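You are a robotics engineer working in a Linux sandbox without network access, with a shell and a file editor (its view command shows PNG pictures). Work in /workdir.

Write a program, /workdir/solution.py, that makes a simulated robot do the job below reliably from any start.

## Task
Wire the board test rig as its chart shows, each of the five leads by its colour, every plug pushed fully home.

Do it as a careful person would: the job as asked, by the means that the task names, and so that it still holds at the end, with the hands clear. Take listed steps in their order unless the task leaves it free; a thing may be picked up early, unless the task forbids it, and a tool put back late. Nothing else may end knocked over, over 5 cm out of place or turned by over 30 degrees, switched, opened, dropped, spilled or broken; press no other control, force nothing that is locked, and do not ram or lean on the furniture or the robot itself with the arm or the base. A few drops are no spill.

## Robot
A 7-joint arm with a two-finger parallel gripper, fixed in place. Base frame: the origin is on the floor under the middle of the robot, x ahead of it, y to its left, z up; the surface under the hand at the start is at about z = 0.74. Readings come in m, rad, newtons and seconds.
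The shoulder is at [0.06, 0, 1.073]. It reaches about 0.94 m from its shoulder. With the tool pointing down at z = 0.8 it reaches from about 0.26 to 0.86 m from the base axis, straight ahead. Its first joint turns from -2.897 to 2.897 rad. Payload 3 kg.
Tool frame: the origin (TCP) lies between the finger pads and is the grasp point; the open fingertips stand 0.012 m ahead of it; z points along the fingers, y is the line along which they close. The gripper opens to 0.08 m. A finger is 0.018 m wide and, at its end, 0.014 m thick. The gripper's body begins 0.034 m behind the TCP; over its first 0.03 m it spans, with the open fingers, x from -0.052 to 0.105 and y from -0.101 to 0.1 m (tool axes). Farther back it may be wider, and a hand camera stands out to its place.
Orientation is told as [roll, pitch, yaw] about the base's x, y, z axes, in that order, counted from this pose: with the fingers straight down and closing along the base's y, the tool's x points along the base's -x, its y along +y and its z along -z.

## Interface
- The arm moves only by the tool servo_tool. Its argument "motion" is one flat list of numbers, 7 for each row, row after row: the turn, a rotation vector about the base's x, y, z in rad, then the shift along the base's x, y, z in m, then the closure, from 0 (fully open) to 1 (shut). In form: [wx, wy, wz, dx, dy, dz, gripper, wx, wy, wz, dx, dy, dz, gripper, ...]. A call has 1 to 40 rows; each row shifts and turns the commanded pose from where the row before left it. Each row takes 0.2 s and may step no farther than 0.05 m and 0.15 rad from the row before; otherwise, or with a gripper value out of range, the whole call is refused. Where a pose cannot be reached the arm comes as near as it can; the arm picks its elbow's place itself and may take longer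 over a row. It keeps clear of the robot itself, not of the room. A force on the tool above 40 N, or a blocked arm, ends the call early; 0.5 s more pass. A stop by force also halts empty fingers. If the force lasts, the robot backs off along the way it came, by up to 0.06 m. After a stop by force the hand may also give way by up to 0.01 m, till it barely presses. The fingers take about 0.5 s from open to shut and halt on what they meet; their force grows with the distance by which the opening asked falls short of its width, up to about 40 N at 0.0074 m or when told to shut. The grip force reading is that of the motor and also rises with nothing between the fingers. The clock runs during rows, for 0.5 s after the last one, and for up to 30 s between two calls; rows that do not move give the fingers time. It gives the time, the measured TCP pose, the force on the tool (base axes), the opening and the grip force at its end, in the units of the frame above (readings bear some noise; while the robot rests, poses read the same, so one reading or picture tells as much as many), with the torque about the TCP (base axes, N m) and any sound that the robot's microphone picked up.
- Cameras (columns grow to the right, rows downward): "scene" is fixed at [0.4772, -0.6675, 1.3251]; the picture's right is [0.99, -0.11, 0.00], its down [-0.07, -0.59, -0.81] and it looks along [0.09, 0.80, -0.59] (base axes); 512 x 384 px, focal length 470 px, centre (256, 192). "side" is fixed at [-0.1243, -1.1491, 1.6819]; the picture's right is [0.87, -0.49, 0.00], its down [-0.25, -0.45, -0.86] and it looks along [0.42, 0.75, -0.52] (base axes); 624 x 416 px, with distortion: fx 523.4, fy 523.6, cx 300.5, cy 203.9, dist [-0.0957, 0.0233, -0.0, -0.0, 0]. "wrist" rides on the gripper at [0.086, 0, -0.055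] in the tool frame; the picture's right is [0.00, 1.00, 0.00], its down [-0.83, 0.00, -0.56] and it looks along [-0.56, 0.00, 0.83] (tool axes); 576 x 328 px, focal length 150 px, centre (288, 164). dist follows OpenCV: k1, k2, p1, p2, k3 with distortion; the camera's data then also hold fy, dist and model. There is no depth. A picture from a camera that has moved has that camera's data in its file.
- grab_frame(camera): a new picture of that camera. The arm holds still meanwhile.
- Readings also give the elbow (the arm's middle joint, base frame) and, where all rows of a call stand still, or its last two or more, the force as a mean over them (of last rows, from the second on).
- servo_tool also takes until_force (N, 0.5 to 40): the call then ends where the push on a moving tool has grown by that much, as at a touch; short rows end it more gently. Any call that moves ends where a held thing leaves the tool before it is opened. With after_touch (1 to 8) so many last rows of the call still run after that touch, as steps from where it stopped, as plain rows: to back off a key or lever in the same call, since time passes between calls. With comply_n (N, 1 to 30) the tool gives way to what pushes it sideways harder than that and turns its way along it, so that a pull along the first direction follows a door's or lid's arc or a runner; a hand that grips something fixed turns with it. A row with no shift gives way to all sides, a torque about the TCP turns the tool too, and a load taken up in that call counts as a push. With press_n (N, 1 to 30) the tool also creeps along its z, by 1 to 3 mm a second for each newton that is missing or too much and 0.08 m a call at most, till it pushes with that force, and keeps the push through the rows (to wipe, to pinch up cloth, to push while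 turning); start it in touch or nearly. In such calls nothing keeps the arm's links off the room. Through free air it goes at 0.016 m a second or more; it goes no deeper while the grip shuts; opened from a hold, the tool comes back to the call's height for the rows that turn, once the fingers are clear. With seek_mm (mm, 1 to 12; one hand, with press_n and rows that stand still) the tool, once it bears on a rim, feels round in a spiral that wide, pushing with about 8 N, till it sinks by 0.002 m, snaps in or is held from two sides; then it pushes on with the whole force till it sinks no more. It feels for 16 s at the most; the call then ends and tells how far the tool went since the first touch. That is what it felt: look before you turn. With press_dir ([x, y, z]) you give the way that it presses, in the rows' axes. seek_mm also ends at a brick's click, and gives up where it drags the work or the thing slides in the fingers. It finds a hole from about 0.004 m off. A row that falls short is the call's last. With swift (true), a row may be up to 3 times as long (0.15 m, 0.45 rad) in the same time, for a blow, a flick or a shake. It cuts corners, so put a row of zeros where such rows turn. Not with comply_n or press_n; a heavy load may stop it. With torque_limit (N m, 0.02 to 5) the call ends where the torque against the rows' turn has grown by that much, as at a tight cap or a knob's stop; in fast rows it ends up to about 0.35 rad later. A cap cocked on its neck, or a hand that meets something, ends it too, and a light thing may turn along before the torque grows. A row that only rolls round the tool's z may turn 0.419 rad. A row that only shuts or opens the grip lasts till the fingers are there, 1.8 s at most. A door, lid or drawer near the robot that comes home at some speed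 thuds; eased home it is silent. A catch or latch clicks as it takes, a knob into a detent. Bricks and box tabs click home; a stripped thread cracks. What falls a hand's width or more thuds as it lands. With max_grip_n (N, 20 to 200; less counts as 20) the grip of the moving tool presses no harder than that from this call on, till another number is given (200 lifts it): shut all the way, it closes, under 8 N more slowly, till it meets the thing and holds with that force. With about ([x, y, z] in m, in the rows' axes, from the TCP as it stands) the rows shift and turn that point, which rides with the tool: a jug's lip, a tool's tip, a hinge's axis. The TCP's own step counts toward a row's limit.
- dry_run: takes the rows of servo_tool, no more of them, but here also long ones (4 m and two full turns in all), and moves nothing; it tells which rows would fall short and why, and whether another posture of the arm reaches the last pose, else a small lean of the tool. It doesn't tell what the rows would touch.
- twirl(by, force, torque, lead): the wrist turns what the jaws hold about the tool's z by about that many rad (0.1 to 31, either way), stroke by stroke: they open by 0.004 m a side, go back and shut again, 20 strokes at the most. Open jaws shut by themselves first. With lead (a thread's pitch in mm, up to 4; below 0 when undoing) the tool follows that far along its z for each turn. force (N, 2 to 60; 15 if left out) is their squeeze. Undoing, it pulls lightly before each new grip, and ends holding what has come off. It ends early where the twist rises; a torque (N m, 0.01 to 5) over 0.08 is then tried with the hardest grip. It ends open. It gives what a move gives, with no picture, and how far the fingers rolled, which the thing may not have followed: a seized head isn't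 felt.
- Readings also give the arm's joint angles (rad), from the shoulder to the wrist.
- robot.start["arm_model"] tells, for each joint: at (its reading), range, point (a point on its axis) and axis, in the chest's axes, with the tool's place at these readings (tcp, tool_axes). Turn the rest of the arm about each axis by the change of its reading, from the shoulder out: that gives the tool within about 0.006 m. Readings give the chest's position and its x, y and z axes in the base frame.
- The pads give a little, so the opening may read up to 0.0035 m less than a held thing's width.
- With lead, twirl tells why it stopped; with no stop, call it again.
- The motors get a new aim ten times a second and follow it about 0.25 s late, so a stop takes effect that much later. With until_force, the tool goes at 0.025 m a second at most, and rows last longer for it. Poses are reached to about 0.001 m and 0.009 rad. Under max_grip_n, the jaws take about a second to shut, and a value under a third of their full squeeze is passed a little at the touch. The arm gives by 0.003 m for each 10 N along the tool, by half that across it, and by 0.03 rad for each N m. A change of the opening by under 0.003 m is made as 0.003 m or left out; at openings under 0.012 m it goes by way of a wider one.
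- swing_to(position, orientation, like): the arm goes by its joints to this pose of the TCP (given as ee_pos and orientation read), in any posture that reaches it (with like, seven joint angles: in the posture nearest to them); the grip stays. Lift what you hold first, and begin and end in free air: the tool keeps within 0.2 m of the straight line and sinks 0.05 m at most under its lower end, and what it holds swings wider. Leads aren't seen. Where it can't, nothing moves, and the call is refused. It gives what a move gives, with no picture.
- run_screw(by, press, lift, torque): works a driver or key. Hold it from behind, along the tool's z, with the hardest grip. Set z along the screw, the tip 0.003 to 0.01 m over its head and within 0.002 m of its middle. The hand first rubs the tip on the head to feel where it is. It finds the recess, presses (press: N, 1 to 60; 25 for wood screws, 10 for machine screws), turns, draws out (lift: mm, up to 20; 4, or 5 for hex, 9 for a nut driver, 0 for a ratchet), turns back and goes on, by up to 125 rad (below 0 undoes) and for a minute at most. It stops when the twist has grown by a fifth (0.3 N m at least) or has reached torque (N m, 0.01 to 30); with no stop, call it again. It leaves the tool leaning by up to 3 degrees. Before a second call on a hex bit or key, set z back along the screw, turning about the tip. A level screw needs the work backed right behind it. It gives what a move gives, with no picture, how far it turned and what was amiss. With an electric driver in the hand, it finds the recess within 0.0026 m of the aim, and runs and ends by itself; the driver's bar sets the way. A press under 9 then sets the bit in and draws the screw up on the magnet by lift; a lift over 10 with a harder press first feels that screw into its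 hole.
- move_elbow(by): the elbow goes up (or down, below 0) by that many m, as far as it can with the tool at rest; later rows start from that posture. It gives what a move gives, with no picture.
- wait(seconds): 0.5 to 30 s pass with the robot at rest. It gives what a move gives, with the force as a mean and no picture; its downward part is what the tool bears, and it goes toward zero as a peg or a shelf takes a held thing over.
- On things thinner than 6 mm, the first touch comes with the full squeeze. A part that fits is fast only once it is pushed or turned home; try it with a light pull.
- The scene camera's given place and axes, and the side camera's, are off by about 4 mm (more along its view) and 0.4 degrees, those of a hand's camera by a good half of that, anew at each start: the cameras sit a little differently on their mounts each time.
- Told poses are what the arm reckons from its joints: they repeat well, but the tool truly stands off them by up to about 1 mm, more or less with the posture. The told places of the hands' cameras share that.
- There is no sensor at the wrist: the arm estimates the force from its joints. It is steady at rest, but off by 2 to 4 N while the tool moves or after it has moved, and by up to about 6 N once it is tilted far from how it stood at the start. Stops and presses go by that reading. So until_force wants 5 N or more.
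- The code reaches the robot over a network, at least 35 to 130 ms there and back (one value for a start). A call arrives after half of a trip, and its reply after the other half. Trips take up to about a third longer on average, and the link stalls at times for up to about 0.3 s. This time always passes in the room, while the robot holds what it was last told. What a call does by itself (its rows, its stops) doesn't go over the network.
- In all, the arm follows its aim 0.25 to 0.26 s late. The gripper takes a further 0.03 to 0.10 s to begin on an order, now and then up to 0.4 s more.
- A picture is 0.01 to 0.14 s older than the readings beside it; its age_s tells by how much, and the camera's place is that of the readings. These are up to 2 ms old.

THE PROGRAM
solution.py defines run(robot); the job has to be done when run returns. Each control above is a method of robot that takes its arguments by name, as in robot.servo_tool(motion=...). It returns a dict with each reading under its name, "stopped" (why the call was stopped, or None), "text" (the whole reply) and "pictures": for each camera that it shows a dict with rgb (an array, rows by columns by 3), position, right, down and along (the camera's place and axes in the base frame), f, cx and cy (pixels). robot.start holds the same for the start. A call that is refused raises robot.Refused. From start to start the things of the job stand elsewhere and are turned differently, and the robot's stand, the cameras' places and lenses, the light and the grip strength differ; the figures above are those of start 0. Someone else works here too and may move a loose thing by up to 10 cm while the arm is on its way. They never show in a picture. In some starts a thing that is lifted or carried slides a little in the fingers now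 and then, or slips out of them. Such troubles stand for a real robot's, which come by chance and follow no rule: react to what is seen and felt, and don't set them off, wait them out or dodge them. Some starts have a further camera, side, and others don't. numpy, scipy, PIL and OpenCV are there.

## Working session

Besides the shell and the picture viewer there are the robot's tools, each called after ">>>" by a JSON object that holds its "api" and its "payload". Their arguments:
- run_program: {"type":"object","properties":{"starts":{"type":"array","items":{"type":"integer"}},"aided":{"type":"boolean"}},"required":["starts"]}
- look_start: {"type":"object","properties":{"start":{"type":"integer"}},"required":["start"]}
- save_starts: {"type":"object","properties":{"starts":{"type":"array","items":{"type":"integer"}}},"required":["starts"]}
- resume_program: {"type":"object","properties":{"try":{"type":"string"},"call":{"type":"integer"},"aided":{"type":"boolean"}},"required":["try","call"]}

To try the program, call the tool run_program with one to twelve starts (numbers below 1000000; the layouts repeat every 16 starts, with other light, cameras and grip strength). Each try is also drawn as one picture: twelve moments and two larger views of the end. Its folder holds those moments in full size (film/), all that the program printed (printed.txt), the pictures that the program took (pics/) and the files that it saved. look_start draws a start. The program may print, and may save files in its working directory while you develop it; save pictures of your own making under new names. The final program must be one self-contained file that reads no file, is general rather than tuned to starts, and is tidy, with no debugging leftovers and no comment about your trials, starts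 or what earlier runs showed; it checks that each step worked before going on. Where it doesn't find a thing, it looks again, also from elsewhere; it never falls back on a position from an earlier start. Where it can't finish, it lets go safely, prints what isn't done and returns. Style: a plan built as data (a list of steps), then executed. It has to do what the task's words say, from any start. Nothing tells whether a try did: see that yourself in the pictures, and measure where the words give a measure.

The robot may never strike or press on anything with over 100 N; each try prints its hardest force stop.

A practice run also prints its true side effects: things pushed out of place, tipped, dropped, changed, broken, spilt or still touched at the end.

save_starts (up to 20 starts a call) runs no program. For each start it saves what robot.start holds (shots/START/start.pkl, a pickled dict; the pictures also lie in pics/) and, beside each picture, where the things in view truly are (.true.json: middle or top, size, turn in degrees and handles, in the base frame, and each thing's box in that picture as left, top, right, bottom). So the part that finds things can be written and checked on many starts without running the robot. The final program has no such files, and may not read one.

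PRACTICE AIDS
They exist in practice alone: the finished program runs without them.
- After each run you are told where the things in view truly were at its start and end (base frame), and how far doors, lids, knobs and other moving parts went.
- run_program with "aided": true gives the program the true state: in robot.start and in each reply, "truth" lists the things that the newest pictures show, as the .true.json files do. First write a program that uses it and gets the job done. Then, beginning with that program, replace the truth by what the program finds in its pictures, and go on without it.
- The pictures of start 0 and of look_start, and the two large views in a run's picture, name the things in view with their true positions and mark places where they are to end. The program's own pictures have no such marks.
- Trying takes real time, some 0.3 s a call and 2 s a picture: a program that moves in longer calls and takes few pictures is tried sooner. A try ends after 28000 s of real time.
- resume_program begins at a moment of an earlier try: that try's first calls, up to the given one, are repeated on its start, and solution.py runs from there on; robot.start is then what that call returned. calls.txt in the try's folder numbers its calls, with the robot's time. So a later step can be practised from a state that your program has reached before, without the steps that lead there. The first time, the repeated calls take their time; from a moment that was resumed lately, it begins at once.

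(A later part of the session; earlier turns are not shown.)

```bash
cd /workdir && sed -n 1,420p solution.py
```

```text
"""Wire the board test rig as its chart shows.

The wrist camera finds the five instruments and their sockets, which also calibrates the camera.
Each plug is then found, fitted in 3-D, picked up, pushed home by feel and checked by eye.
"""
import itertools
import math
from collections import Counter
from dataclasses import dataclass, replace
from functools import cached_property

import cv2
import numpy as np
from scipy import ndimage
from scipy.optimize import least_squares
from scipy.spatial.transform import Rotation

MM = 0.001
UP = np.array([0.0, 0.0, 1.0])
TABLE_Z = 0.74
rad = math.radians


# ---------------------------------------------------------------- what the things look like

GREY, WHITE, DARK, METAL = (150, 150, 150), (235, 235, 232), (40, 40, 42), (170, 170, 170)
RED, GREEN, ORANGE, BEIGE = (200, 50, 50), (50, 130, 70), (215, 115, 45), (175, 170, 152)


@dataclass(frozen=True)
class Socket:
    """A socket in its instrument's axes (mm): depth behind the front, left of the middle, height."""
    place: tuple
    kind: str
    on_top: bool = False
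    colour: tuple = DARK


@dataclass(frozen=True)
class Instrument:
    """A box of size (depth, width, height) in mm, with its usual place (depth, left) beside the meter.

    Marks on its top are (near, far, right, left, colour); juts are boxes (low, high) that stand out from it.
    """
    size: tuple
    colour: tuple
    row_place: tuple
    marks: tuple
    sockets: dict
    juts: tuple = ()


INSTRUMENTS = {
    "supply": Instrument(
        (150, 130, 110), BEIGE, (29, 150), ((50, 130, -42, 42, (130, 127, 114)),),
        {"-": Socket((0, 38, 26.2), "banana"), "GND": Socket((0, 0, 26.2), "banana", colour=GREEN),
         "+": Socket((0, -38, 26.2), "banana", colour=RED)},
        (((-15, -53, 55), (0, -31, 102)),)),
    "meter": Instrument(
        (158, 90, 37), ORANGE, (0, 0),
        ((6, 152, -41, 41, (75, 75, 80)), (118, 147, -34, 34, (170, 185, 155)), (59, 101, -21, 21, (50, 50, 52))),
        {"A": Socket((17, 29, 36.5), "banana", True, RED), "COM": Socket((17, 0, 36.5), "banana", True),
         "V": Socket((17, -29, 36.5), "banana", True, RED)},
        (((54, -26, 37), (106, 26, 52)),)),
    "board": Instrument(
        (110, 140, 28), (115, 117, 125), (9, -160),
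        ((52, 102, -52, 52, (50, 85, 55)), (60, 92, 50, 64, WHITE), (60, 92, -64, -50, WHITE),
         (6, 14, -55, -29, WHITE)),
        {"BAT+": Socket((16, 48.2, 28.5), "banana", True, RED), "BAT-": Socket((16, 10, 28.5), "banana", True),
         "USB": Socket((0, -42, 13.3), "small")},
        (((50, -66, 28), (104, 66, 46)),)),
    "tester": Instrument(
        (55, 92, 30), (60, 60, 62), (19, -325),
        ((27, 50, -29, 29, (35, 40, 55)), (7, 15, 9, 35, (190, 190, 190)), (7, 15, -29, -15, (190, 190, 190))),
        {"OUT": Socket((0, 22, 13.3), "wide"), "IN": Socket((0, -22, 13.3), "small")}),
    "hub": Instrument(
        (70, 84, 34), WHITE, (19, -445), (),
        {"5V": Socket((0, 20, 14.2), "wide"), "9V": Socket((0, -20, 14.2), "wide")}),
}
PORT_OPENINGS = {"wide": (12.8, 5.2), "small": (9.0, 3.0)}
CHART_BOX = (165, -520, 0), (330, 300, 280)


@dataclass(frozen=True)
class PlugKind:
    """Length, width and height (m) of a plug's body and of its pin."""
    name: str
    body: tuple
    pin: tuple


PLUG_KINDS = {kind.name: kind for kind in (
    PlugKind("banana", (0.028, 0.0111, 0.0111), (0.014, 0.004, 0.004)),
    PlugKind("wide", (0.025, 0.0151, 0.0083), (0.010, 0.012, 0.0045)),
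    PlugKind("small", (0.024, 0.012, 0.0073), (0.007, 0.0083, 0.0025)))}
CABLE = PlugKind("cable", (0.016, 0.0038, 0.0038), (0.0, 0.0, 0.0))


@dataclass(frozen=True)
class Lead:
    """A lead's colour, its length (m), and the two sockets that the chart gives it."""
    name: str
    colour: tuple
    length: float
    ends: tuple


CHART = {lead.name: lead for lead in (
    Lead("black", DARK, 0.52, (("supply", "-"), ("board", "BAT-"))),
    Lead("red", (173, 49, 45), 0.31, (("supply", "+"), ("meter", "A"))),
    Lead("yellow", (203, 165, 37), 0.34, (("meter", "COM"), ("board", "BAT+"))),
    Lead("blue", (58, 88, 157), 0.32, (("board", "USB"), ("tester", "OUT"))),
    Lead("white", WHITE, 0.32, (("tester", "IN"), ("hub", "5V"))))}
LEAD_IN = {end: lead for lead in CHART.values() for end in lead.ends}


# ---------------------------------------------------------------- geometry and pictures

FINGERS_DOWN = np.diag([-1.0, 1.0, -1.0])


def unit(vector):
    return np.asarray(vector, float) / np.linalg.norm(vector)


def heading(angle):
    return np.array([math.cos(angle), math.sin(angle), 0.0])


def bearing(vector):
    return math.atan2(vector[1], vector[0])


def wrap(angle):
    return (angle + math.pi) % (2 * math.pi) - math.pi


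def turn(rotation_vector):
    return Rotation.from_rotvec(rotation_vector).as_matrix()


def turn_between(start, end):
    return Rotation.from_matrix(end @ start.T).as_rotvec()


@dataclass(frozen=True)
class Pose:
    """A pose of the tool. At yaw 0 the camera is on the robot's side; a positive tilt lowers the camera."""
    point: np.ndarray
    yaw: float
    tilt: float = 0.0

    @property
    def axes(self):
        return turn(UP * self.yaw) @ turn([0.0, -self.tilt, 0.0]) @ FINGERS_DOWN

    def shifted(self, shift):
        return replace(self, point=self.point + shift)

    def at_height(self, height):
        return self.shifted(UP * (height - self.point[2]))

    def within_wrist(self):
        """The same pose, with the yaw that lies nearest to the middle of the wrist's range."""
        middle = bearing(self.point) + rad(45)
        return replace(self, yaw=middle + wrap(self.yaw - middle))

    def toward(self, other, share):
        return Pose(self.point + (other.point - self.point) * share, self.yaw + (other.yaw - self.yaw) * share,
                    self.tilt + (other.tilt - self.tilt) * share)


def between(start, end, step, swing):
    """Poses after start up to end, at most step (m) and swing (rad) apart."""
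    angle = math.hypot(end.yaw - start.yaw, end.tilt - start.tilt)
    count = max(1, math.ceil(max(np.linalg.norm(end.point - start.point) / step, angle / swing)))
    return [start.toward(end, k / count) for k in range(1, count + 1)]


@dataclass(frozen=True)
class Plug:
    """A plug's pose: the middle of its body's front, its pin's bearing and dip below level, and its roll."""
    kind: PlugKind
    shoulder: np.ndarray
    yaw: float
    dip: float = 0.0
    roll: float = 0.0

    @cached_property
    def axes(self):
        """Columns: along the pin, to its left, and above it."""
        return Rotation.from_euler("xyz", (self.roll, self.dip, self.yaw)).as_matrix()

    def point(self, ahead, left=0.0, above=0.0):
        return self.shoulder + self.axes @ (ahead, left, above)

    @property
    def middle(self):
        return self.point(-self.kind.body[0] / 2)

    @property
    def width(self):
        """How much room the body takes between fingers that close level on it."""
        return self.kind.body[1] * abs(math.cos(self.roll)) + self.kind.body[2] * abs(math.sin(self.roll))

    def shifted(self, shift):
        return replace(self, shoulder=self.shoulder + shift)

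    @classmethod
    def about(cls, kind, middle, *angles):
        """The plug whose body has its middle there."""
        plug = cls(kind, np.asarray(middle, float), *angles)
        return plug.shifted(plug.axes[:, 0] * kind.body[0] / 2)


@dataclass(frozen=True)
class Hold:
    """How a plug sits in the fingers: its shoulder in the tool's axes, and its pin's slope from the tool's x to z."""
    shoulder: np.ndarray
    slope: float

    @classmethod
    def of(cls, slope, back, above):
        """The hold whose grasp point lies back from the plug's shoulder and above its axis."""
        along = np.array([math.cos(slope), 0.0, math.sin(slope)])
        down = np.array([-along[2], 0.0, along[0]]) * math.copysign(1.0, along[0])
        return cls(along * back + down * above, slope)

    def as_gripped(self, tool, plug):
        """This hold as it turns out when the tool, where it is, closes on the plug."""
        return replace(self, shoulder=tool.axes.T @ (plug.shoulder - tool.point) * (1, 0, 1))

    def pose_for(self, plug):
        """The tool's pose that goes with this pose of the plug."""
        if self.slope < math.pi / 2:
            pose = Pose(plug.shoulder, plug.yaw + math.pi, plug.dip - self.slope)
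        else:
            pose = Pose(plug.shoulder, plug.yaw, math.pi - self.slope - plug.dip)
        return pose.shifted(-pose.axes @ self.shoulder).within_wrist()

    def plug_at(self, pose, kind):
        """The plug's pose that goes with this pose of the tool."""
        shoulder = pose.point + pose.axes @ self.shoulder
        if self.slope < math.pi / 2:
            return Plug(kind, shoulder, pose.yaw + math.pi, pose.tilt + self.slope)
        return Plug(kind, shoulder, pose.yaw, math.pi - self.slope - pose.tilt)


CAMERA_PLACE = np.array([0.086, 0.0, -0.055])
CAMERA_SLANT = rad(34.2)
CAMERA_AXES = np.array([[0.0, 1.0, 0.0], [-math.cos(CAMERA_SLANT), 0.0, -math.sin(CAMERA_SLANT)],
                        [-math.sin(CAMERA_SLANT), 0.0, math.cos(CAMERA_SLANT)]])


def looking_at(target, yaw, slant, distance):
    """The tool pose whose camera sees target from that distance, slant off the vertical, in the picture's middle."""
    sight = heading(yaw) * math.sin(slant) - UP * math.cos(slant)
    pose = Pose(target - sight * distance, yaw, slant - CAMERA_SLANT)
    return pose.shifted(-pose.axes @ CAMERA_PLACE).within_wrist()


def bench_colour(pixels):
    """The commonest light, nearly grey colour: the bench's."""
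    light = pixels.mean(axis=1)
    tint = (pixels[:, [0, 2]] + 5) / (pixels[:, 1:2] + 5)
    chosen = (np.abs(tint - 1).max(axis=1) < 0.35) & (light > 0.6 * np.percentile(light, 80))
    return np.median(pixels[chosen] if chosen.any() else pixels, axis=0).astype(np.float32)


def tones(rgb):
    """Brightness and two colour differences, weighted for matching drawings against pictures."""
    return rgb @ np.float32([[0.2, 1.0, 0.5], [0.3, -1.0, 0.5], [0.1, 0.0, -1.0]])


class View:
    """A wrist picture with the camera's pose, corrected by the mount's error (shift, turn) in the camera's axes."""

    def __init__(self, picture, mount, opening):
        self.focal = picture["f"]
        self.middle = np.array([picture["cx"], picture["cy"]]) - 0.5
        self.told_place = np.array(picture["position"], float)
        self.told_axes = Rotation.from_matrix([picture["right"], picture["down"], picture["along"]]).as_matrix()
        self.correct(mount)
        rgb = np.asarray(picture["rgb"], np.float32)
        self.room = self.clear_of_hand(rgb.shape[:2], opening)
        gain = GREY[0] / bench_colour(rgb[self.room > 0])
        self.rgb, self.brightest = rgb * gain, 248 * gain.mean()

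    def correct(self, mount):
        self.place = self.told_place + self.told_axes.T @ mount[:3]
        self.axes = turn(mount[3:]) @ self.told_axes

    def project(self, points):
        local = (points - self.place) @ self.axes.T
        return self.middle + self.focal * local[..., :2] / np.maximum(local[..., 2:], 1e-4)

    def ray(self, pixels):
        flat = (np.asarray(pixels, float) - self.middle) / self.focal
        return np.concatenate([flat, np.ones_like(flat[..., :1])], -1) @ self.axes

    def sample(self, image, points, outside=0.0):
        """The values of image (this view's size) at a 2-D array of points."""
        pixels = self.project(points).astype(np.float32)
        return cv2.remap(image, pixels[..., 0], pixels[..., 1], cv2.INTER_LINEAR, borderValue=(outside,) * 3)

    def clear_of_hand(self, shape, opening):
        """1 where the picture shows the room, 0 where it shows the fingers or the gripper's body."""
        mask = np.ones(shape, np.uint8)
        for side in (-1, 1):
            corners = [(x, side * (opening / 2 + y), z) for x in (-0.012, 0.013)
                       for y, z in ((-0.003, 0.016), (0.017, 0.016), (-0.003, -0.036), (0.032, -0.036))]
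            local = (np.array(corners) - CAMERA_PLACE) @ CAMERA_AXES.T
            outline = self.middle + self.focal * local[:, :2] / local[:, 2:]
            cv2.fillConvexPoly(mask, cv2.convexHull(outline.round().astype(np.int32)), 0)
        mask[int(self.middle[1] + 0.62 * self.focal):] = 0
        return mask.astype(np.float32)


def plane(origin, row_axis, column_axis, rows, columns):
    """Points of a plane as a 2-D array, at the given distances along its two axes."""
    return origin + rows[:, None, None] * row_axis + columns[None, :, None] * column_axis


def span(low, high, step):
    return low + step * np.arange(round((high - low) / step) + 1)


def best_match(image, template):
    """The correlation of the best match and its (row, column), to a fraction of a cell."""
    score = cv2.matchTemplate(image, template, cv2.TM_CCOEFF_NORMED)
    peak = np.array(np.unravel_index(score.argmax(), score.shape))
    place = peak.astype(float)
    for axis, step in enumerate(np.eye(2, dtype=int)):
        if 0 < peak[axis] < score.shape[axis] - 1:
            before, here, after = score[tuple(peak - step)], score[tuple(peak)], score[tuple(peak + step)]
            place[axis] += 0.5 * (before - after) / min(before - 2 * here + after, -1e-9)
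    return float(score.max()), place


# ---------------------------------------------------------------- the rig

@dataclass
class Placement:
    """Where an instrument stands: the middle of its front's foot, and the bearing from its front to its back."""
    foot: np.ndarray
    yaw: float

    @property
    def axes(self):
        return turn(UP * self.yaw)

    def point(self, millimetres):
        return self.foot + np.asarray(millimetres, float) * MM @ self.axes.T


def top_template(model, eye, cell):
    """A drawing of an instrument as seen from eye (mm, its own axes), in the plane of its top, with its first cell."""
    depth, width, height = model.size
    top = np.array([(back, left) for back in (0, depth) for left in (-width / 2, width / 2)])
    outline = np.concatenate([top, top + (eye[:2] - top) * height / eye[2]])
    rows, columns = (span(low - 9, high + 9, cell) for low, high in zip(outline.min(axis=0), outline.max(axis=0)))
    first = np.array([rows[0], columns[0]])
    back, left = np.meshgrid(rows, columns, indexing="ij")
    image = np.full(back.shape + (3,), GREY, np.float32)
    hull = cv2.convexHull(((outline - first)[:, ::-1] / cell).round().astype(np.int32))
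    cv2.fillConvexPoly(image, hull, [0.7 * level for level in model.colour])
    for near, far, right_end, left_end, colour in ((0, depth, -width / 2, width / 2, model.colour),) + model.marks:
        image[(back >= near) & (back <= far) & (left >= right_end) & (left <= left_end)] = colour
    for socket in model.sockets.values():
        if socket.on_top:
            image[np.hypot(back - socket.place[0], left - socket.place[1]) < 8.5] = socket.colour
    return cv2.GaussianBlur(image, (0, 0), 0.8), first


def match_top(view, model, guess, reach, turns, cell):
    """Search for an instrument within reach (mm) of a guessed placement. Gives (score, placement)."""
    template, first = top_template(model, (view.place - guess.foot) @ guess.axes / MM, cell)
    cells = round(reach / cell)
    rows, columns = (first[k] + cell * np.arange(-cells, template.shape[k] + cells) for k in range(2))
    image = tones(np.where(view.room[..., None] > 0, view.rgb, np.float32(GREY[0])))
    best = (-1.0, guess)
    for by in np.radians(turns):
        frame = Placement(guess.foot, guess.yaw + by)
        points = plane(frame.point((0, 0, model.size[2])), *frame.axes.T[:2], rows * MM, columns * MM)
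        score, place = best_match(view.sample(image, points), tones(template))
        if score > best[0]:
            best = (score, Placement(frame.point((*(place - cells) * cell, 0)), frame.yaw))
    return best


def socket_template(model, socket, cell, blur):
    """A drawing of a socket with a little of the face around it."""
    if socket.kind == "banana":
        rows = columns = span(-10.5, 10.5, cell)
        radius = np.hypot(*np.meshgrid(rows, columns, indexing="ij"))
        layers = (radius < 8.3, socket.colour), (radius < 3.8, METAL), (radius < 2.1, (15, 15, 15))
    else:
        width, height = PORT_OPENINGS[socket.kind]
        rows, columns = span(-4.5, 4.5, cell), span(-width / 2 - 4.5, width / 2 + 4.5, cell)
        up, across = np.abs(np.meshgrid(rows, columns, indexing="ij"))
        outside = np.maximum(up - height / 2, across - width / 2)
        layers = (outside < 1.2, METAL), (outside < 0, (15, 15, 15))
    face = model.marks[0][4] if model.colour == ORANGE else model.colour
    image = np.full((len(rows), len(columns), 3), face, np.float32)
    for where, colour in layers:
        image[where] = colour
    return cv2.GaussianBlur(image, (0, 0), blur / cell), rows, columns


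def spot_socket(view, model, socket, placement, reach):
    """The pixel at which the view shows a socket that is expected within reach (mm), or None."""
    cell = 0.25
    middle, (back, left, up) = placement.point(socket.place), placement.axes.T
    normal, row_axis = (up, back) if socket.on_top else (-back, up)
    sight = view.place - middle
    distance = np.linalg.norm(sight)
    if distance > 0.2 or sight @ normal < 0.5 * distance or unit(sight) @ view.axes[2] > -0.75:
        return None
    template, rows, columns = socket_template(model, socket, cell, 0.8 * distance / view.focal / MM)
    around = [span(axis[0] - reach, axis[-1] + reach, cell) * MM for axis in (rows, columns)]
```

```bash
cd /workdir && sed -n 420,900p solution.py
```

```text
    around = [span(axis[0] - reach, axis[-1] + reach, cell) * MM for axis in (rows, columns)]
    score, place = best_match(view.sample(view.rgb, plane(middle, row_axis, left, *around)), template)
    shift = place * cell - reach
    found = middle + (shift[0] * row_axis + shift[1] * left) * MM
    seen = view.sample(view.room, plane(found, row_axis, left, rows * MM, columns * MM))
    if score < 0.55 or np.abs(shift).max() > reach - cell or seen.min() < 0.5:
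        return None
    return view.project(found)


def adjust(views, placements, mount, reach):
    """Fit the placements and the camera's mount to the sockets seen in all views.

    Gives the placements, the mount and, for each instrument, how many sightings agree with the fit.
    """
    names = list(placements)
    sightings = [(view, name, socket, pixel) for view in views for name in names
                 for socket in INSTRUMENTS[name].sockets.values()
                 if (pixel := spot_socket(view, INSTRUMENTS[name], socket, placements[name], reach)) is not None]
    first = np.array([[*placements[name].foot, placements[name].yaw] for name in names])

    def unpack(x):
        for view in views:
            view.correct(x[:6])
        return {name: Placement(row[:3], row[3]) for name, row in zip(names, x[6:].reshape(-1, 4))}

    def misses(x):
        placed = unpack(x)
        return np.array([view.project(placed[name].point(socket.place)) - pixel
                         for view, name, socket, pixel in sightings]).reshape(-1, 2)

    def residuals(x):
        rows = x[6:].reshape(-1, 4)
        return np.concatenate([misses(x).ravel() / 0.3, x[:3] / (2.5 * MM), x[3:6] / 0.005,
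                               ((rows - first) / (0.01, 0.01, 0.01, 0.03)).ravel(),
                               [(rows[:, 2].mean() - TABLE_Z) / (0.5 * MM)],
                               ((rows[:, 2:] - rows[:, 2:].mean(axis=0)) / (0.4 * MM, 0.003)).ravel()])

    fit = least_squares(residuals, np.concatenate([mount, first.ravel()]), loss="soft_l1", x_scale=MM)
    agreeing = np.linalg.norm(misses(fit.x), axis=1) < 1.2
    counts = {name: sum(good and seen[1] == name for good, seen in zip(agreeing, sightings)) for name in names}
    return unpack(fit.x), fit.x[:6], counts


# ---------------------------------------------------------------- keeping clear of things

def block(xs, ys, zs, step=9):
    """Points (m) on the faces of a box whose extents are given in mm."""
    ticks = [np.linspace(low, high, math.ceil(abs(high - low) / step) + 1) for low, high in (xs, ys, zs)]
    grid = np.stack(np.meshgrid(*ticks, indexing="ij"), -1)
    skin = np.ones(grid.shape[:3], bool)
    skin[1:-1, 1:-1, 1:-1] = False
    return grid[skin] * MM


def rings(*sections):
    """Points (m) on circles round the tool's z, given as (z, radius) in mm."""
    return np.array([heading(angle) * radius + UP * z for z, radius in sections
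                     for angle in np.radians(np.arange(0, 360, 15))]) * MM


CAMERA_BODY = CAMERA_PLACE + block((-16, 16), (-14, 14), (-25, 1)) @ CAMERA_AXES
HAND_BODY = np.concatenate([
    block((-20, 20), (-102, 102), (-34, -55), 11), block((-31, 31), (-102, 102), (-58, -100), 16),
    block((-52, -30), (-16, 16), (-45, -81)), CAMERA_BODY,
    block((0, 88), (-30, 30), (-108, -150), 20) @ turn(UP * rad(135)),
    rings((-105, 46), (-125, 46), (-150, 70), (-180, 95), (-215, 100), (-260, 100))])
FINGER = np.concatenate([block((-9, 9), (0, 14), (12, -6), 6), block((-10, 10), (8, 27), (-20, -34))])


def finger_points(opening):
    finger = FINGER + (0.0, opening / 2, 0.0)
    return np.concatenate([finger, finger * (1, -1, 1)])


def cargo_points(hold, kind):
    """Points of a held plug in the tool's axes."""
    level = Pose(np.zeros(3), 0.0)
    plug = hold.plug_at(level, kind)
    return np.array([plug.point(ahead) for ahead in np.linspace(-kind.body[0], kind.pin[0], 6)]) @ level.axes


@dataclass(frozen=True)
class Box:
    origin: np.ndarray
    axes: np.ndarray
    low: np.ndarray
    high: np.ndarray

    @classmethod
    def on(cls, placement, low, high):
        return cls(placement.foot, placement.axes, np.array(low) * MM, np.array(high) * MM)

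    @classmethod
    def around(cls, plug):
        length, width, height = plug.kind.body
        return cls(plug.shoulder, plug.axes, -np.array([length + 0.012, width / 2, height / 2]),
                   np.array([0.0, width / 2, height / 2]))

    def distance(self, points):
        local = (points - self.origin) @ self.axes
        beyond = np.maximum(self.low - local, local - self.high)
        return np.linalg.norm(np.maximum(beyond, 0.0), axis=-1) + np.minimum(beyond.max(axis=-1), 0.0)

    def is_hit(self, place, rays, margin):
        """Which of the rays from place pass through the box."""
        start, inverse = (place - self.origin) @ self.axes, 1 / (rays @ self.axes + 1e-9)
        first, second = (self.low - margin - start) * inverse, (self.high + margin - start) * inverse
        return np.maximum(np.minimum(first, second).max(axis=-1), 0.0) < np.maximum(first, second).min(axis=-1)


class Room:
    """The bench, the instruments and the plugs that are already in their sockets."""

    def __init__(self, placements):
        self.placements = placements
        self.row = placements["meter"]
        self.table = float(np.mean([placement.foot[2] for placement in placements.values()]))
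        self.seated = {}
        self.fixtures = [Box.on(self.row, *CHART_BOX)]
        for name, placement in placements.items():
            depth, width, height = INSTRUMENTS[name].size
            case = (0, -width / 2, 0), (depth, width / 2, height)
            self.fixtures += [Box.on(placement, *extent) for extent in (case,) + INSTRUMENTS[name].juts]

    def seat(self, end, swivel=0.0):
        """The pose of a plug that is home in this socket. One that stands upright may be swivelled."""
        placement, socket = self.placements[end[0]], INSTRUMENTS[end[0]].sockets[end[1]]
        yaw, dip = (placement.yaw + math.pi + swivel, math.pi / 2) if socket.on_top else (placement.yaw, 0.0)
        return Plug(PLUG_KINDS[socket.kind], placement.point(socket.place), yaw, dip)

    def gap(self, points):
        """How near the points come to anything but the bench."""
        boxes = self.fixtures + [Box.around(plug) for plug in self.seated.values()]
        return min(box.distance(points).min() for box in boxes)

    def clearance(self, pose, opening, cargo=None):
        """How near the hand, and what it holds, comes to anything. The fingers may go down to the bench."""
        parts = [HAND_BODY, finger_points(opening)] + ([] if cargo is None else [cargo])
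        points = pose.point + np.concatenate(parts) @ pose.axes.T
        return min(self.gap(points), points[:len(HAND_BODY), 2].min() - self.table)

    def way_clear(self, poses, opening, cargo, margin):
        return all(self.clearance(pose, opening, cargo) >= margin
                   for start, end in zip(poses, poses[1:]) for pose in between(start, end, 0.015, 0.15))

    def routes(self, start, goal, opening, floor, cargo=None):
        """Clear ways up, across and down to goal that cross at least floor over the bench.

        The first rises and sinks upright; the later ones slant toward the robot, where the arm reaches higher.
        """
        ends = min(self.clearance(start, opening, cargo), self.clearance(goal, opening, cargo))
        margin, out = min(0.008, ends - 0.0015), -self.row.axes[:, 0]
        for slant in (0.0, 0.06, 0.15):
            for rise, pull in ((0, 0), (0.02, 0), (0, 0.05), (0.02, 0.05), (0.05, 0), (0.03, 0.1), (0.1, 0), (0.17, 0)):
                height = max(start.point[2], goal.point[2], self.table + floor) + rise
                first, last = (pose.at_height(height).shifted(out * slant) for pose in (start, goal))
                way = [first, first.shifted(out * pull), last.shifted(out * pull), last, goal]
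                if self.way_clear([start] + way, opening, cargo, margin):
                    yield way
                    break


# ---------------------------------------------------------------- the arm

FULL_OPENING = 0.08
GIVE = 0.0006


class Trouble(Exception):
    """A step did not work."""


class Arm:
    """Moves the tool through Poses and keeps the newest readings."""

    def __init__(self, robot):
        self.robot = robot
        self.mount = np.zeros(6)
        self.width = FULL_OPENING
        self.aim = Pose(np.zeros(3), 0.0)
        self.first_joints = [float(angle) for angle in robot.start["joint angles"]]
        self.read(robot.start)
        self.take_measured()

    def read(self, reply):
        self.point = np.array(reply["ee_pos"], float)
        self.axes = Rotation.from_euler("xyz", reply["orientation"]).as_matrix() @ FINGERS_DOWN
        self.force = np.array(reply["force"], float)
        self.opening = reply["opening"]
        self.joints = reply["joint angles"]
        self.stopped = reply["stopped"]

    @property
    def pose(self):
        """The measured pose."""
        yaw = self.aim.yaw + wrap(bearing(self.axes[:, 1]) - math.pi / 2 - self.aim.yaw)
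        fingers = self.axes[:, 2]
        return Pose(self.point, yaw, math.atan2(fingers @ heading(yaw), -fingers[2]))

    @property
    def closure(self):
        return min(1.0, max(0.0, 1 - self.width / FULL_OPENING))

    def take_measured(self):
        """Count the next rows from where the tool is."""
        self.aim, self.aim_axes = self.pose, self.axes

    def rows(self, poses):
        """The rows that lead from pose to pose."""
        rows, point, axes = [], self.aim.point, self.aim_axes
        for pose in poses:
            rows += [*turn_between(axes, pose.axes), *(pose.point - point), self.closure]
            point, axes = pose.point, pose.axes
        return [float(x) for x in rows]

    def steps(self, poses, step, swing):
        return [pose for start, end in zip((self.aim, *poses), poses) for pose in between(start, end, step, swing)]

    def can_reach(self, *poses):
        """Whether the arm can follow this way from where it is."""
        try:
            reply = self.robot.dry_run(motion=self.rows(self.steps(poses, 0.4, 1.2)))
        except self.robot.Refused:
            return False
        return "fall short" not in reply["text"]

    def square_up(self):
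        """Turn out any sideways lean that the tool has taken on."""
        lean = turn_between(self.aim_axes, self.aim.axes)
        if np.linalg.norm(lean) > 0.03:
            count = math.ceil(np.linalg.norm(lean) / 0.1)
            self.robot.servo_tool(motion=[float(x) for x in (*lean / count, 0, 0, 0, self.closure)] * count)
            self.aim_axes = self.aim.axes

    def move(self, *poses, step=0.03, swing=0.11, **options):
        """Go through the poses. Gives False if the arm stopped or fell short on the way."""
        self.square_up()
        way = self.steps(poses, step, swing)
        for first in range(0, len(way), 40):
            batch = way[first:first + 40]
            self.read(self.robot.servo_tool(motion=self.rows(batch), **options))
            self.aim, self.aim_axes = batch[-1], batch[-1].axes
            if self.stopped or self.is_off_aim():
                self.take_measured()
                return False
        return True

    def is_off_aim(self):
        return (np.linalg.norm(self.point - self.aim.point) > 0.005 + GIVE * np.linalg.norm(self.force)
                or np.linalg.norm(turn_between(self.axes, self.aim_axes)) > 0.08)

    def go(self, *poses, **options):
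        if not self.move(*poses, **options):
            raise Trouble(self.stopped or "the arm fell short of its goal")

    def settle(self, goal):
        """Bring the measured pose to the goal."""
        self.go(goal, step=0.008, swing=0.05)
        for _ in range(3):
            if np.linalg.norm(self.point - goal.point) < 0.0004:
                break
            self.take_measured()
            self.go(goal)
        self.take_measured()

    def nudge(self, shift):
        """Shift the aim a little, however far the tool lags behind it."""
        aim = self.aim.shifted(shift)
        self.read(self.robot.servo_tool(motion=self.rows([aim])))
        self.aim, self.aim_axes = aim, aim.axes
        if self.stopped:
            self.take_measured()

    def ease_off(self, load):
        """Take this load (N) off the tool and leave it where it is."""
        point, lag = self.point, self.aim.point - self.point
        self.nudge(-lag * min(1.0, (0.001 + GIVE * max(load, 0.0)) / (np.linalg.norm(lag) + 1e-9)))
        self.aim = replace(self.aim, point=point)

    def grip(self, width):
        self.width = width
        self.move(self.aim, self.aim, self.aim)

    def is_holding(self):
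        return self.width == 0 and self.opening > 0.001

    def is_wound_up(self):
        """Whether the shoulder has turned far from where the hand is, or the forearm nearly to its end."""
        return abs(self.joints[0] - bearing(self.point)) > 1.1 or abs(self.joints[4]) > 2.4

    def swing_to(self, pose):
        """Go by the joints to this pose, in the posture nearest to the first. Gives whether the arm got there."""
        orientation = Rotation.from_matrix(pose.axes @ FINGERS_DOWN).as_euler("xyz")
        try:
            self.read(self.robot.swing_to(position=pose.point.tolist(), orientation=orientation.tolist(),
                                          like=self.first_joints))
        except self.robot.Refused:
            return False
        self.aim = pose
        self.take_measured()
        return not self.stopped

    def look(self):
        self.move(self.aim)
        picture = self.robot.grab_frame(camera="wrist")["pictures"]["wrist"]
        return View(picture, self.mount, self.opening)


# ---------------------------------------------------------------- finding the rig

def find_way(arm, room, goal, opening, floor, cargo=None, before=(), after=()):
    """A clear way to goal that the arm can follow, with these poses before and after it; or None."""
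    ways = room.routes(before[-1] if before else arm.aim, goal, opening, floor, cargo)
    return next((way for way in ways if arm.can_reach(*before, *way, *after)), None)


def look_at(arm, room, target, yaw, slant, distance, floor=0.0):
    """A view of target, or None. It is taken from farther off or lower down where the hand has no room or reach."""
    for lower in (0.0, rad(18)):
        poses = (looking_at(target, yaw, slant + lower, distance + farther) for farther in span(0.0, 0.12, 0.01))
        pose = next((pose for pose in poses if room.clearance(pose, arm.width) > 0.012), None)
        way = pose and find_way(arm, room, pose, arm.width, floor)
        if way:
            arm.go(*way)
            return arm.look()
    return None


def row_from(meter):
    return {name: Placement(meter.point((*model.row_place, 0)), meter.yaw) for name, model in INSTRUMENTS.items()}


def match_from_above(arm, name, guess, reach, turns):
    pose = looking_at(guess.point((30, 0, 30)), guess.yaw, rad(28), 0.3)
    if not arm.can_reach(pose):
        return 0.0, guess
    arm.go(pose)
    return match_top(arm.look(), INSTRUMENTS[name], guess, reach, turns, 1.5)


def find_row(arm):
    """Rough placements of all instruments, from the meter and the tester as seen from above."""
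    for azimuth in (0.35, 0.0, 0.7, -0.35):
        arm.go(Pose(heading(azimuth) * 0.6 + UP * 1.08, azimuth, rad(-15)))
        guess = Placement(heading(azimuth) * 0.65 + UP * TABLE_Z, azimuth)
        score, meter = match_top(arm.look(), INSTRUMENTS["meter"], guess, 500, range(-70, 71, 5), 3.0)
        if score < 0.35:
            continue
        score, meter = match_from_above(arm, "meter", meter, 40, range(-8, 9))
        if score < 0.5:
            continue
        score, tester = match_from_above(arm, "tester", row_from(meter)["tester"], 21, (0,))
        found, usual = tester.foot - meter.foot, np.array(INSTRUMENTS["tester"].row_place) * MM
        yaw = wrap(bearing(found) - bearing(usual))
        agrees = abs(np.linalg.norm(found) - np.linalg.norm(usual)) < 0.006 and abs(wrap(yaw - meter.yaw)) < rad(2.5)
        return row_from(Placement(meter.foot, yaw) if score > 0.25 and agrees else meter)
    raise Trouble("the rig was not found")


def socket_views(names, sides):
    """For each face that takes plugs: its instrument, its sockets' middle (mm), and a side and slant to see it from."""
    for name in names:
        model = INSTRUMENTS[name]
        for on_top in (True, False):
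            places = [socket.place for socket in model.sockets.values() if socket.on_top == on_top]
            slant = 34 if on_top else 62 if model.size[2] > 60 else 50
            angles = [(side, slant) for side in sides] + ([(150, 0), (0, 55)] if on_top else [])
            for side, slant in angles if places else ():
                yield name, np.mean(places, axis=0), rad(side), rad(slant)


def survey(arm):
    """Measure every instrument by its sockets, and with them the camera's mount."""
    room, views = Room(find_row(arm)), []
    wanted = list(INSTRUMENTS)
    for sides in ((-22, 22), (0, -35, 35), (-10, 10)):
        for name, middle, side, slant in socket_views(wanted, sides):
            placement = room.placements[name]
            views.append(look_at(arm, room, placement.point(middle), placement.yaw + side, slant, 0.135))
        placements = room.placements
        for reach in (9, 3):
            placements, arm.mount, counts = adjust([view for view in views if view], placements, arm.mount, reach)
        room = Room(placements)
        wanted = [name for name, count in counts.items() if count < 4]
        if not wanted:
            return room
    raise Trouble("the sockets of these were not found: " + ", ".join(wanted))


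# ---------------------------------------------------------------- seeing plugs

WORK_AREA = Box(np.zeros(3), np.eye(3), np.array([-0.40, -0.62, -0.002]), np.array([0.16, 0.42, 0.0]))
EDGE_BLUR = 0.55
SHADOW = 0.2
STRIDE = 0.005


def all_but(lead):
    return [other for other in CHART.values() if other != lead]


def chroma(rgb):
    """Hue and saturation as one complex number."""
    red, green, blue = np.moveaxis(np.asarray(rgb, np.float32), -1, 0)
    return ((red - green) + 1j * (green - blue)) / (np.maximum(np.maximum(red, green), blue) + 15)


class Picture:
    """A view with what is known of the room: where it shows the bench, and how each lead's colour stands out."""

    def __init__(self, view, room):
        self.view = view
        rows, columns = view.room.shape
        pixels = np.stack(np.meshgrid(np.arange(0.5, columns, 2), np.arange(0.5, rows, 2)), -1)
        rays = view.ray(pixels)

        def full_size(mask):
            return cv2.resize(mask.astype(np.uint8), (columns, rows), interpolation=cv2.INTER_NEAREST) > 0

        hits = [box.is_hit(view.place, rays, 0.003) for box in room.fixtures]
        area = replace(WORK_AREA, origin=room.row.foot, axes=room.row.axes).is_hit(view.place, rays, 0.0)
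        self.off_chart = full_size(area & ~hits[0]) & (view.room > 0)
        self.bench = full_size(area & ~np.any(hits, axis=0)) & (view.room > 0)
        self.chroma = chroma(cv2.GaussianBlur(view.rgb, (0, 0), 0.4))
        self.light = view.rgb.mean(axis=2)
        self.likenesses = {}

    @cached_property
    def bench_light(self):
        """How bright the bare bench would be at each pixel."""
        shown = self.bench & (np.abs(self.chroma) < 0.15)
        light = self.light
        for band in (0.45, 0.2, 0.12):
            weight = shown.astype(np.float32)
            sums = sum(share * cv2.GaussianBlur(np.dstack([light * weight, weight])[::2, ::2], (0, 0), blur)
                       for share, blur in ((1.0, 6), (0.01, 20)))
            level = cv2.resize((sums[..., 0] + 1e-5 * GREY[0]) / (sums[..., 1] + 1e-5), light.shape[::-1])
            shown &= np.abs(light / level - 1) < band
        return level

    def likeness(self, lead):
        """For each pixel how much it looks like the lead (0 to 1), and whether that can be told there."""
        if lead.name not in self.likenesses:
            plain = np.clip((0.3 - np.abs(self.chroma)) / 0.15, 0, 1)
            if lead.colour == DARK:
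                level = 0.9 * self.bench_light
                found = (level - self.light) / (0.62 * level) * plain, self.bench
            elif lead.colour == WHITE:
                level = self.bench_light
                rise = np.clip(self.view.brightest - level, 0.14 * level, 0.45 * level)
                found = (self.light - level) / rise * plain, self.bench
            else:
                share = self.chroma / chroma(lead.colour)
                found = share.real * np.clip((0.45 - np.abs(np.angle(share))) / 0.15, 0, 1), self.off_chart
            self.likenesses[lead.name] = np.clip(found[0], 0, 1.1).astype(np.float32), found[1]
        return self.likenesses[lead.name]

    def any_of(self, leads):
        """For each pixel how much it looks like one of the leads, and not merely like a shadow."""
        leads = tuple(leads)
        if leads not in self.likenesses:
            self.likenesses[leads] = np.max([np.multiply(*self.likeness(lead)) - SHADOW * (lead.colour == DARK)
                                             for lead in leads], axis=0).astype(np.float32)
        return self.likenesses[leads]


def sweep(pictures, lead, points):
    """How much the points look like the lead in all the pictures that show them; 0 if fewer than two do."""
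    total, least, count = 0.0, 1.0, 0
    for picture in pictures:
        likeness, known = picture.likeness(lead)
        shown = picture.view.sample(known.astype(np.float32), points) > 0.7
        value = picture.view.sample(likeness, points)
        total, least, count = total + value * shown, np.minimum(least, np.where(shown, value, 1.0)), count + shown
    return np.where(count >= 2, (total / np.maximum(count, 1) + least) / 2, 0.0).astype(np.float32)


def bar_filter(angle, cell):
    """A filter that answers to a plug's body lying at that angle from the rows' axis, and not to a cable."""
    rows, columns = np.meshgrid(*[span(-18, 18, cell)] * 2, indexing="ij")
```

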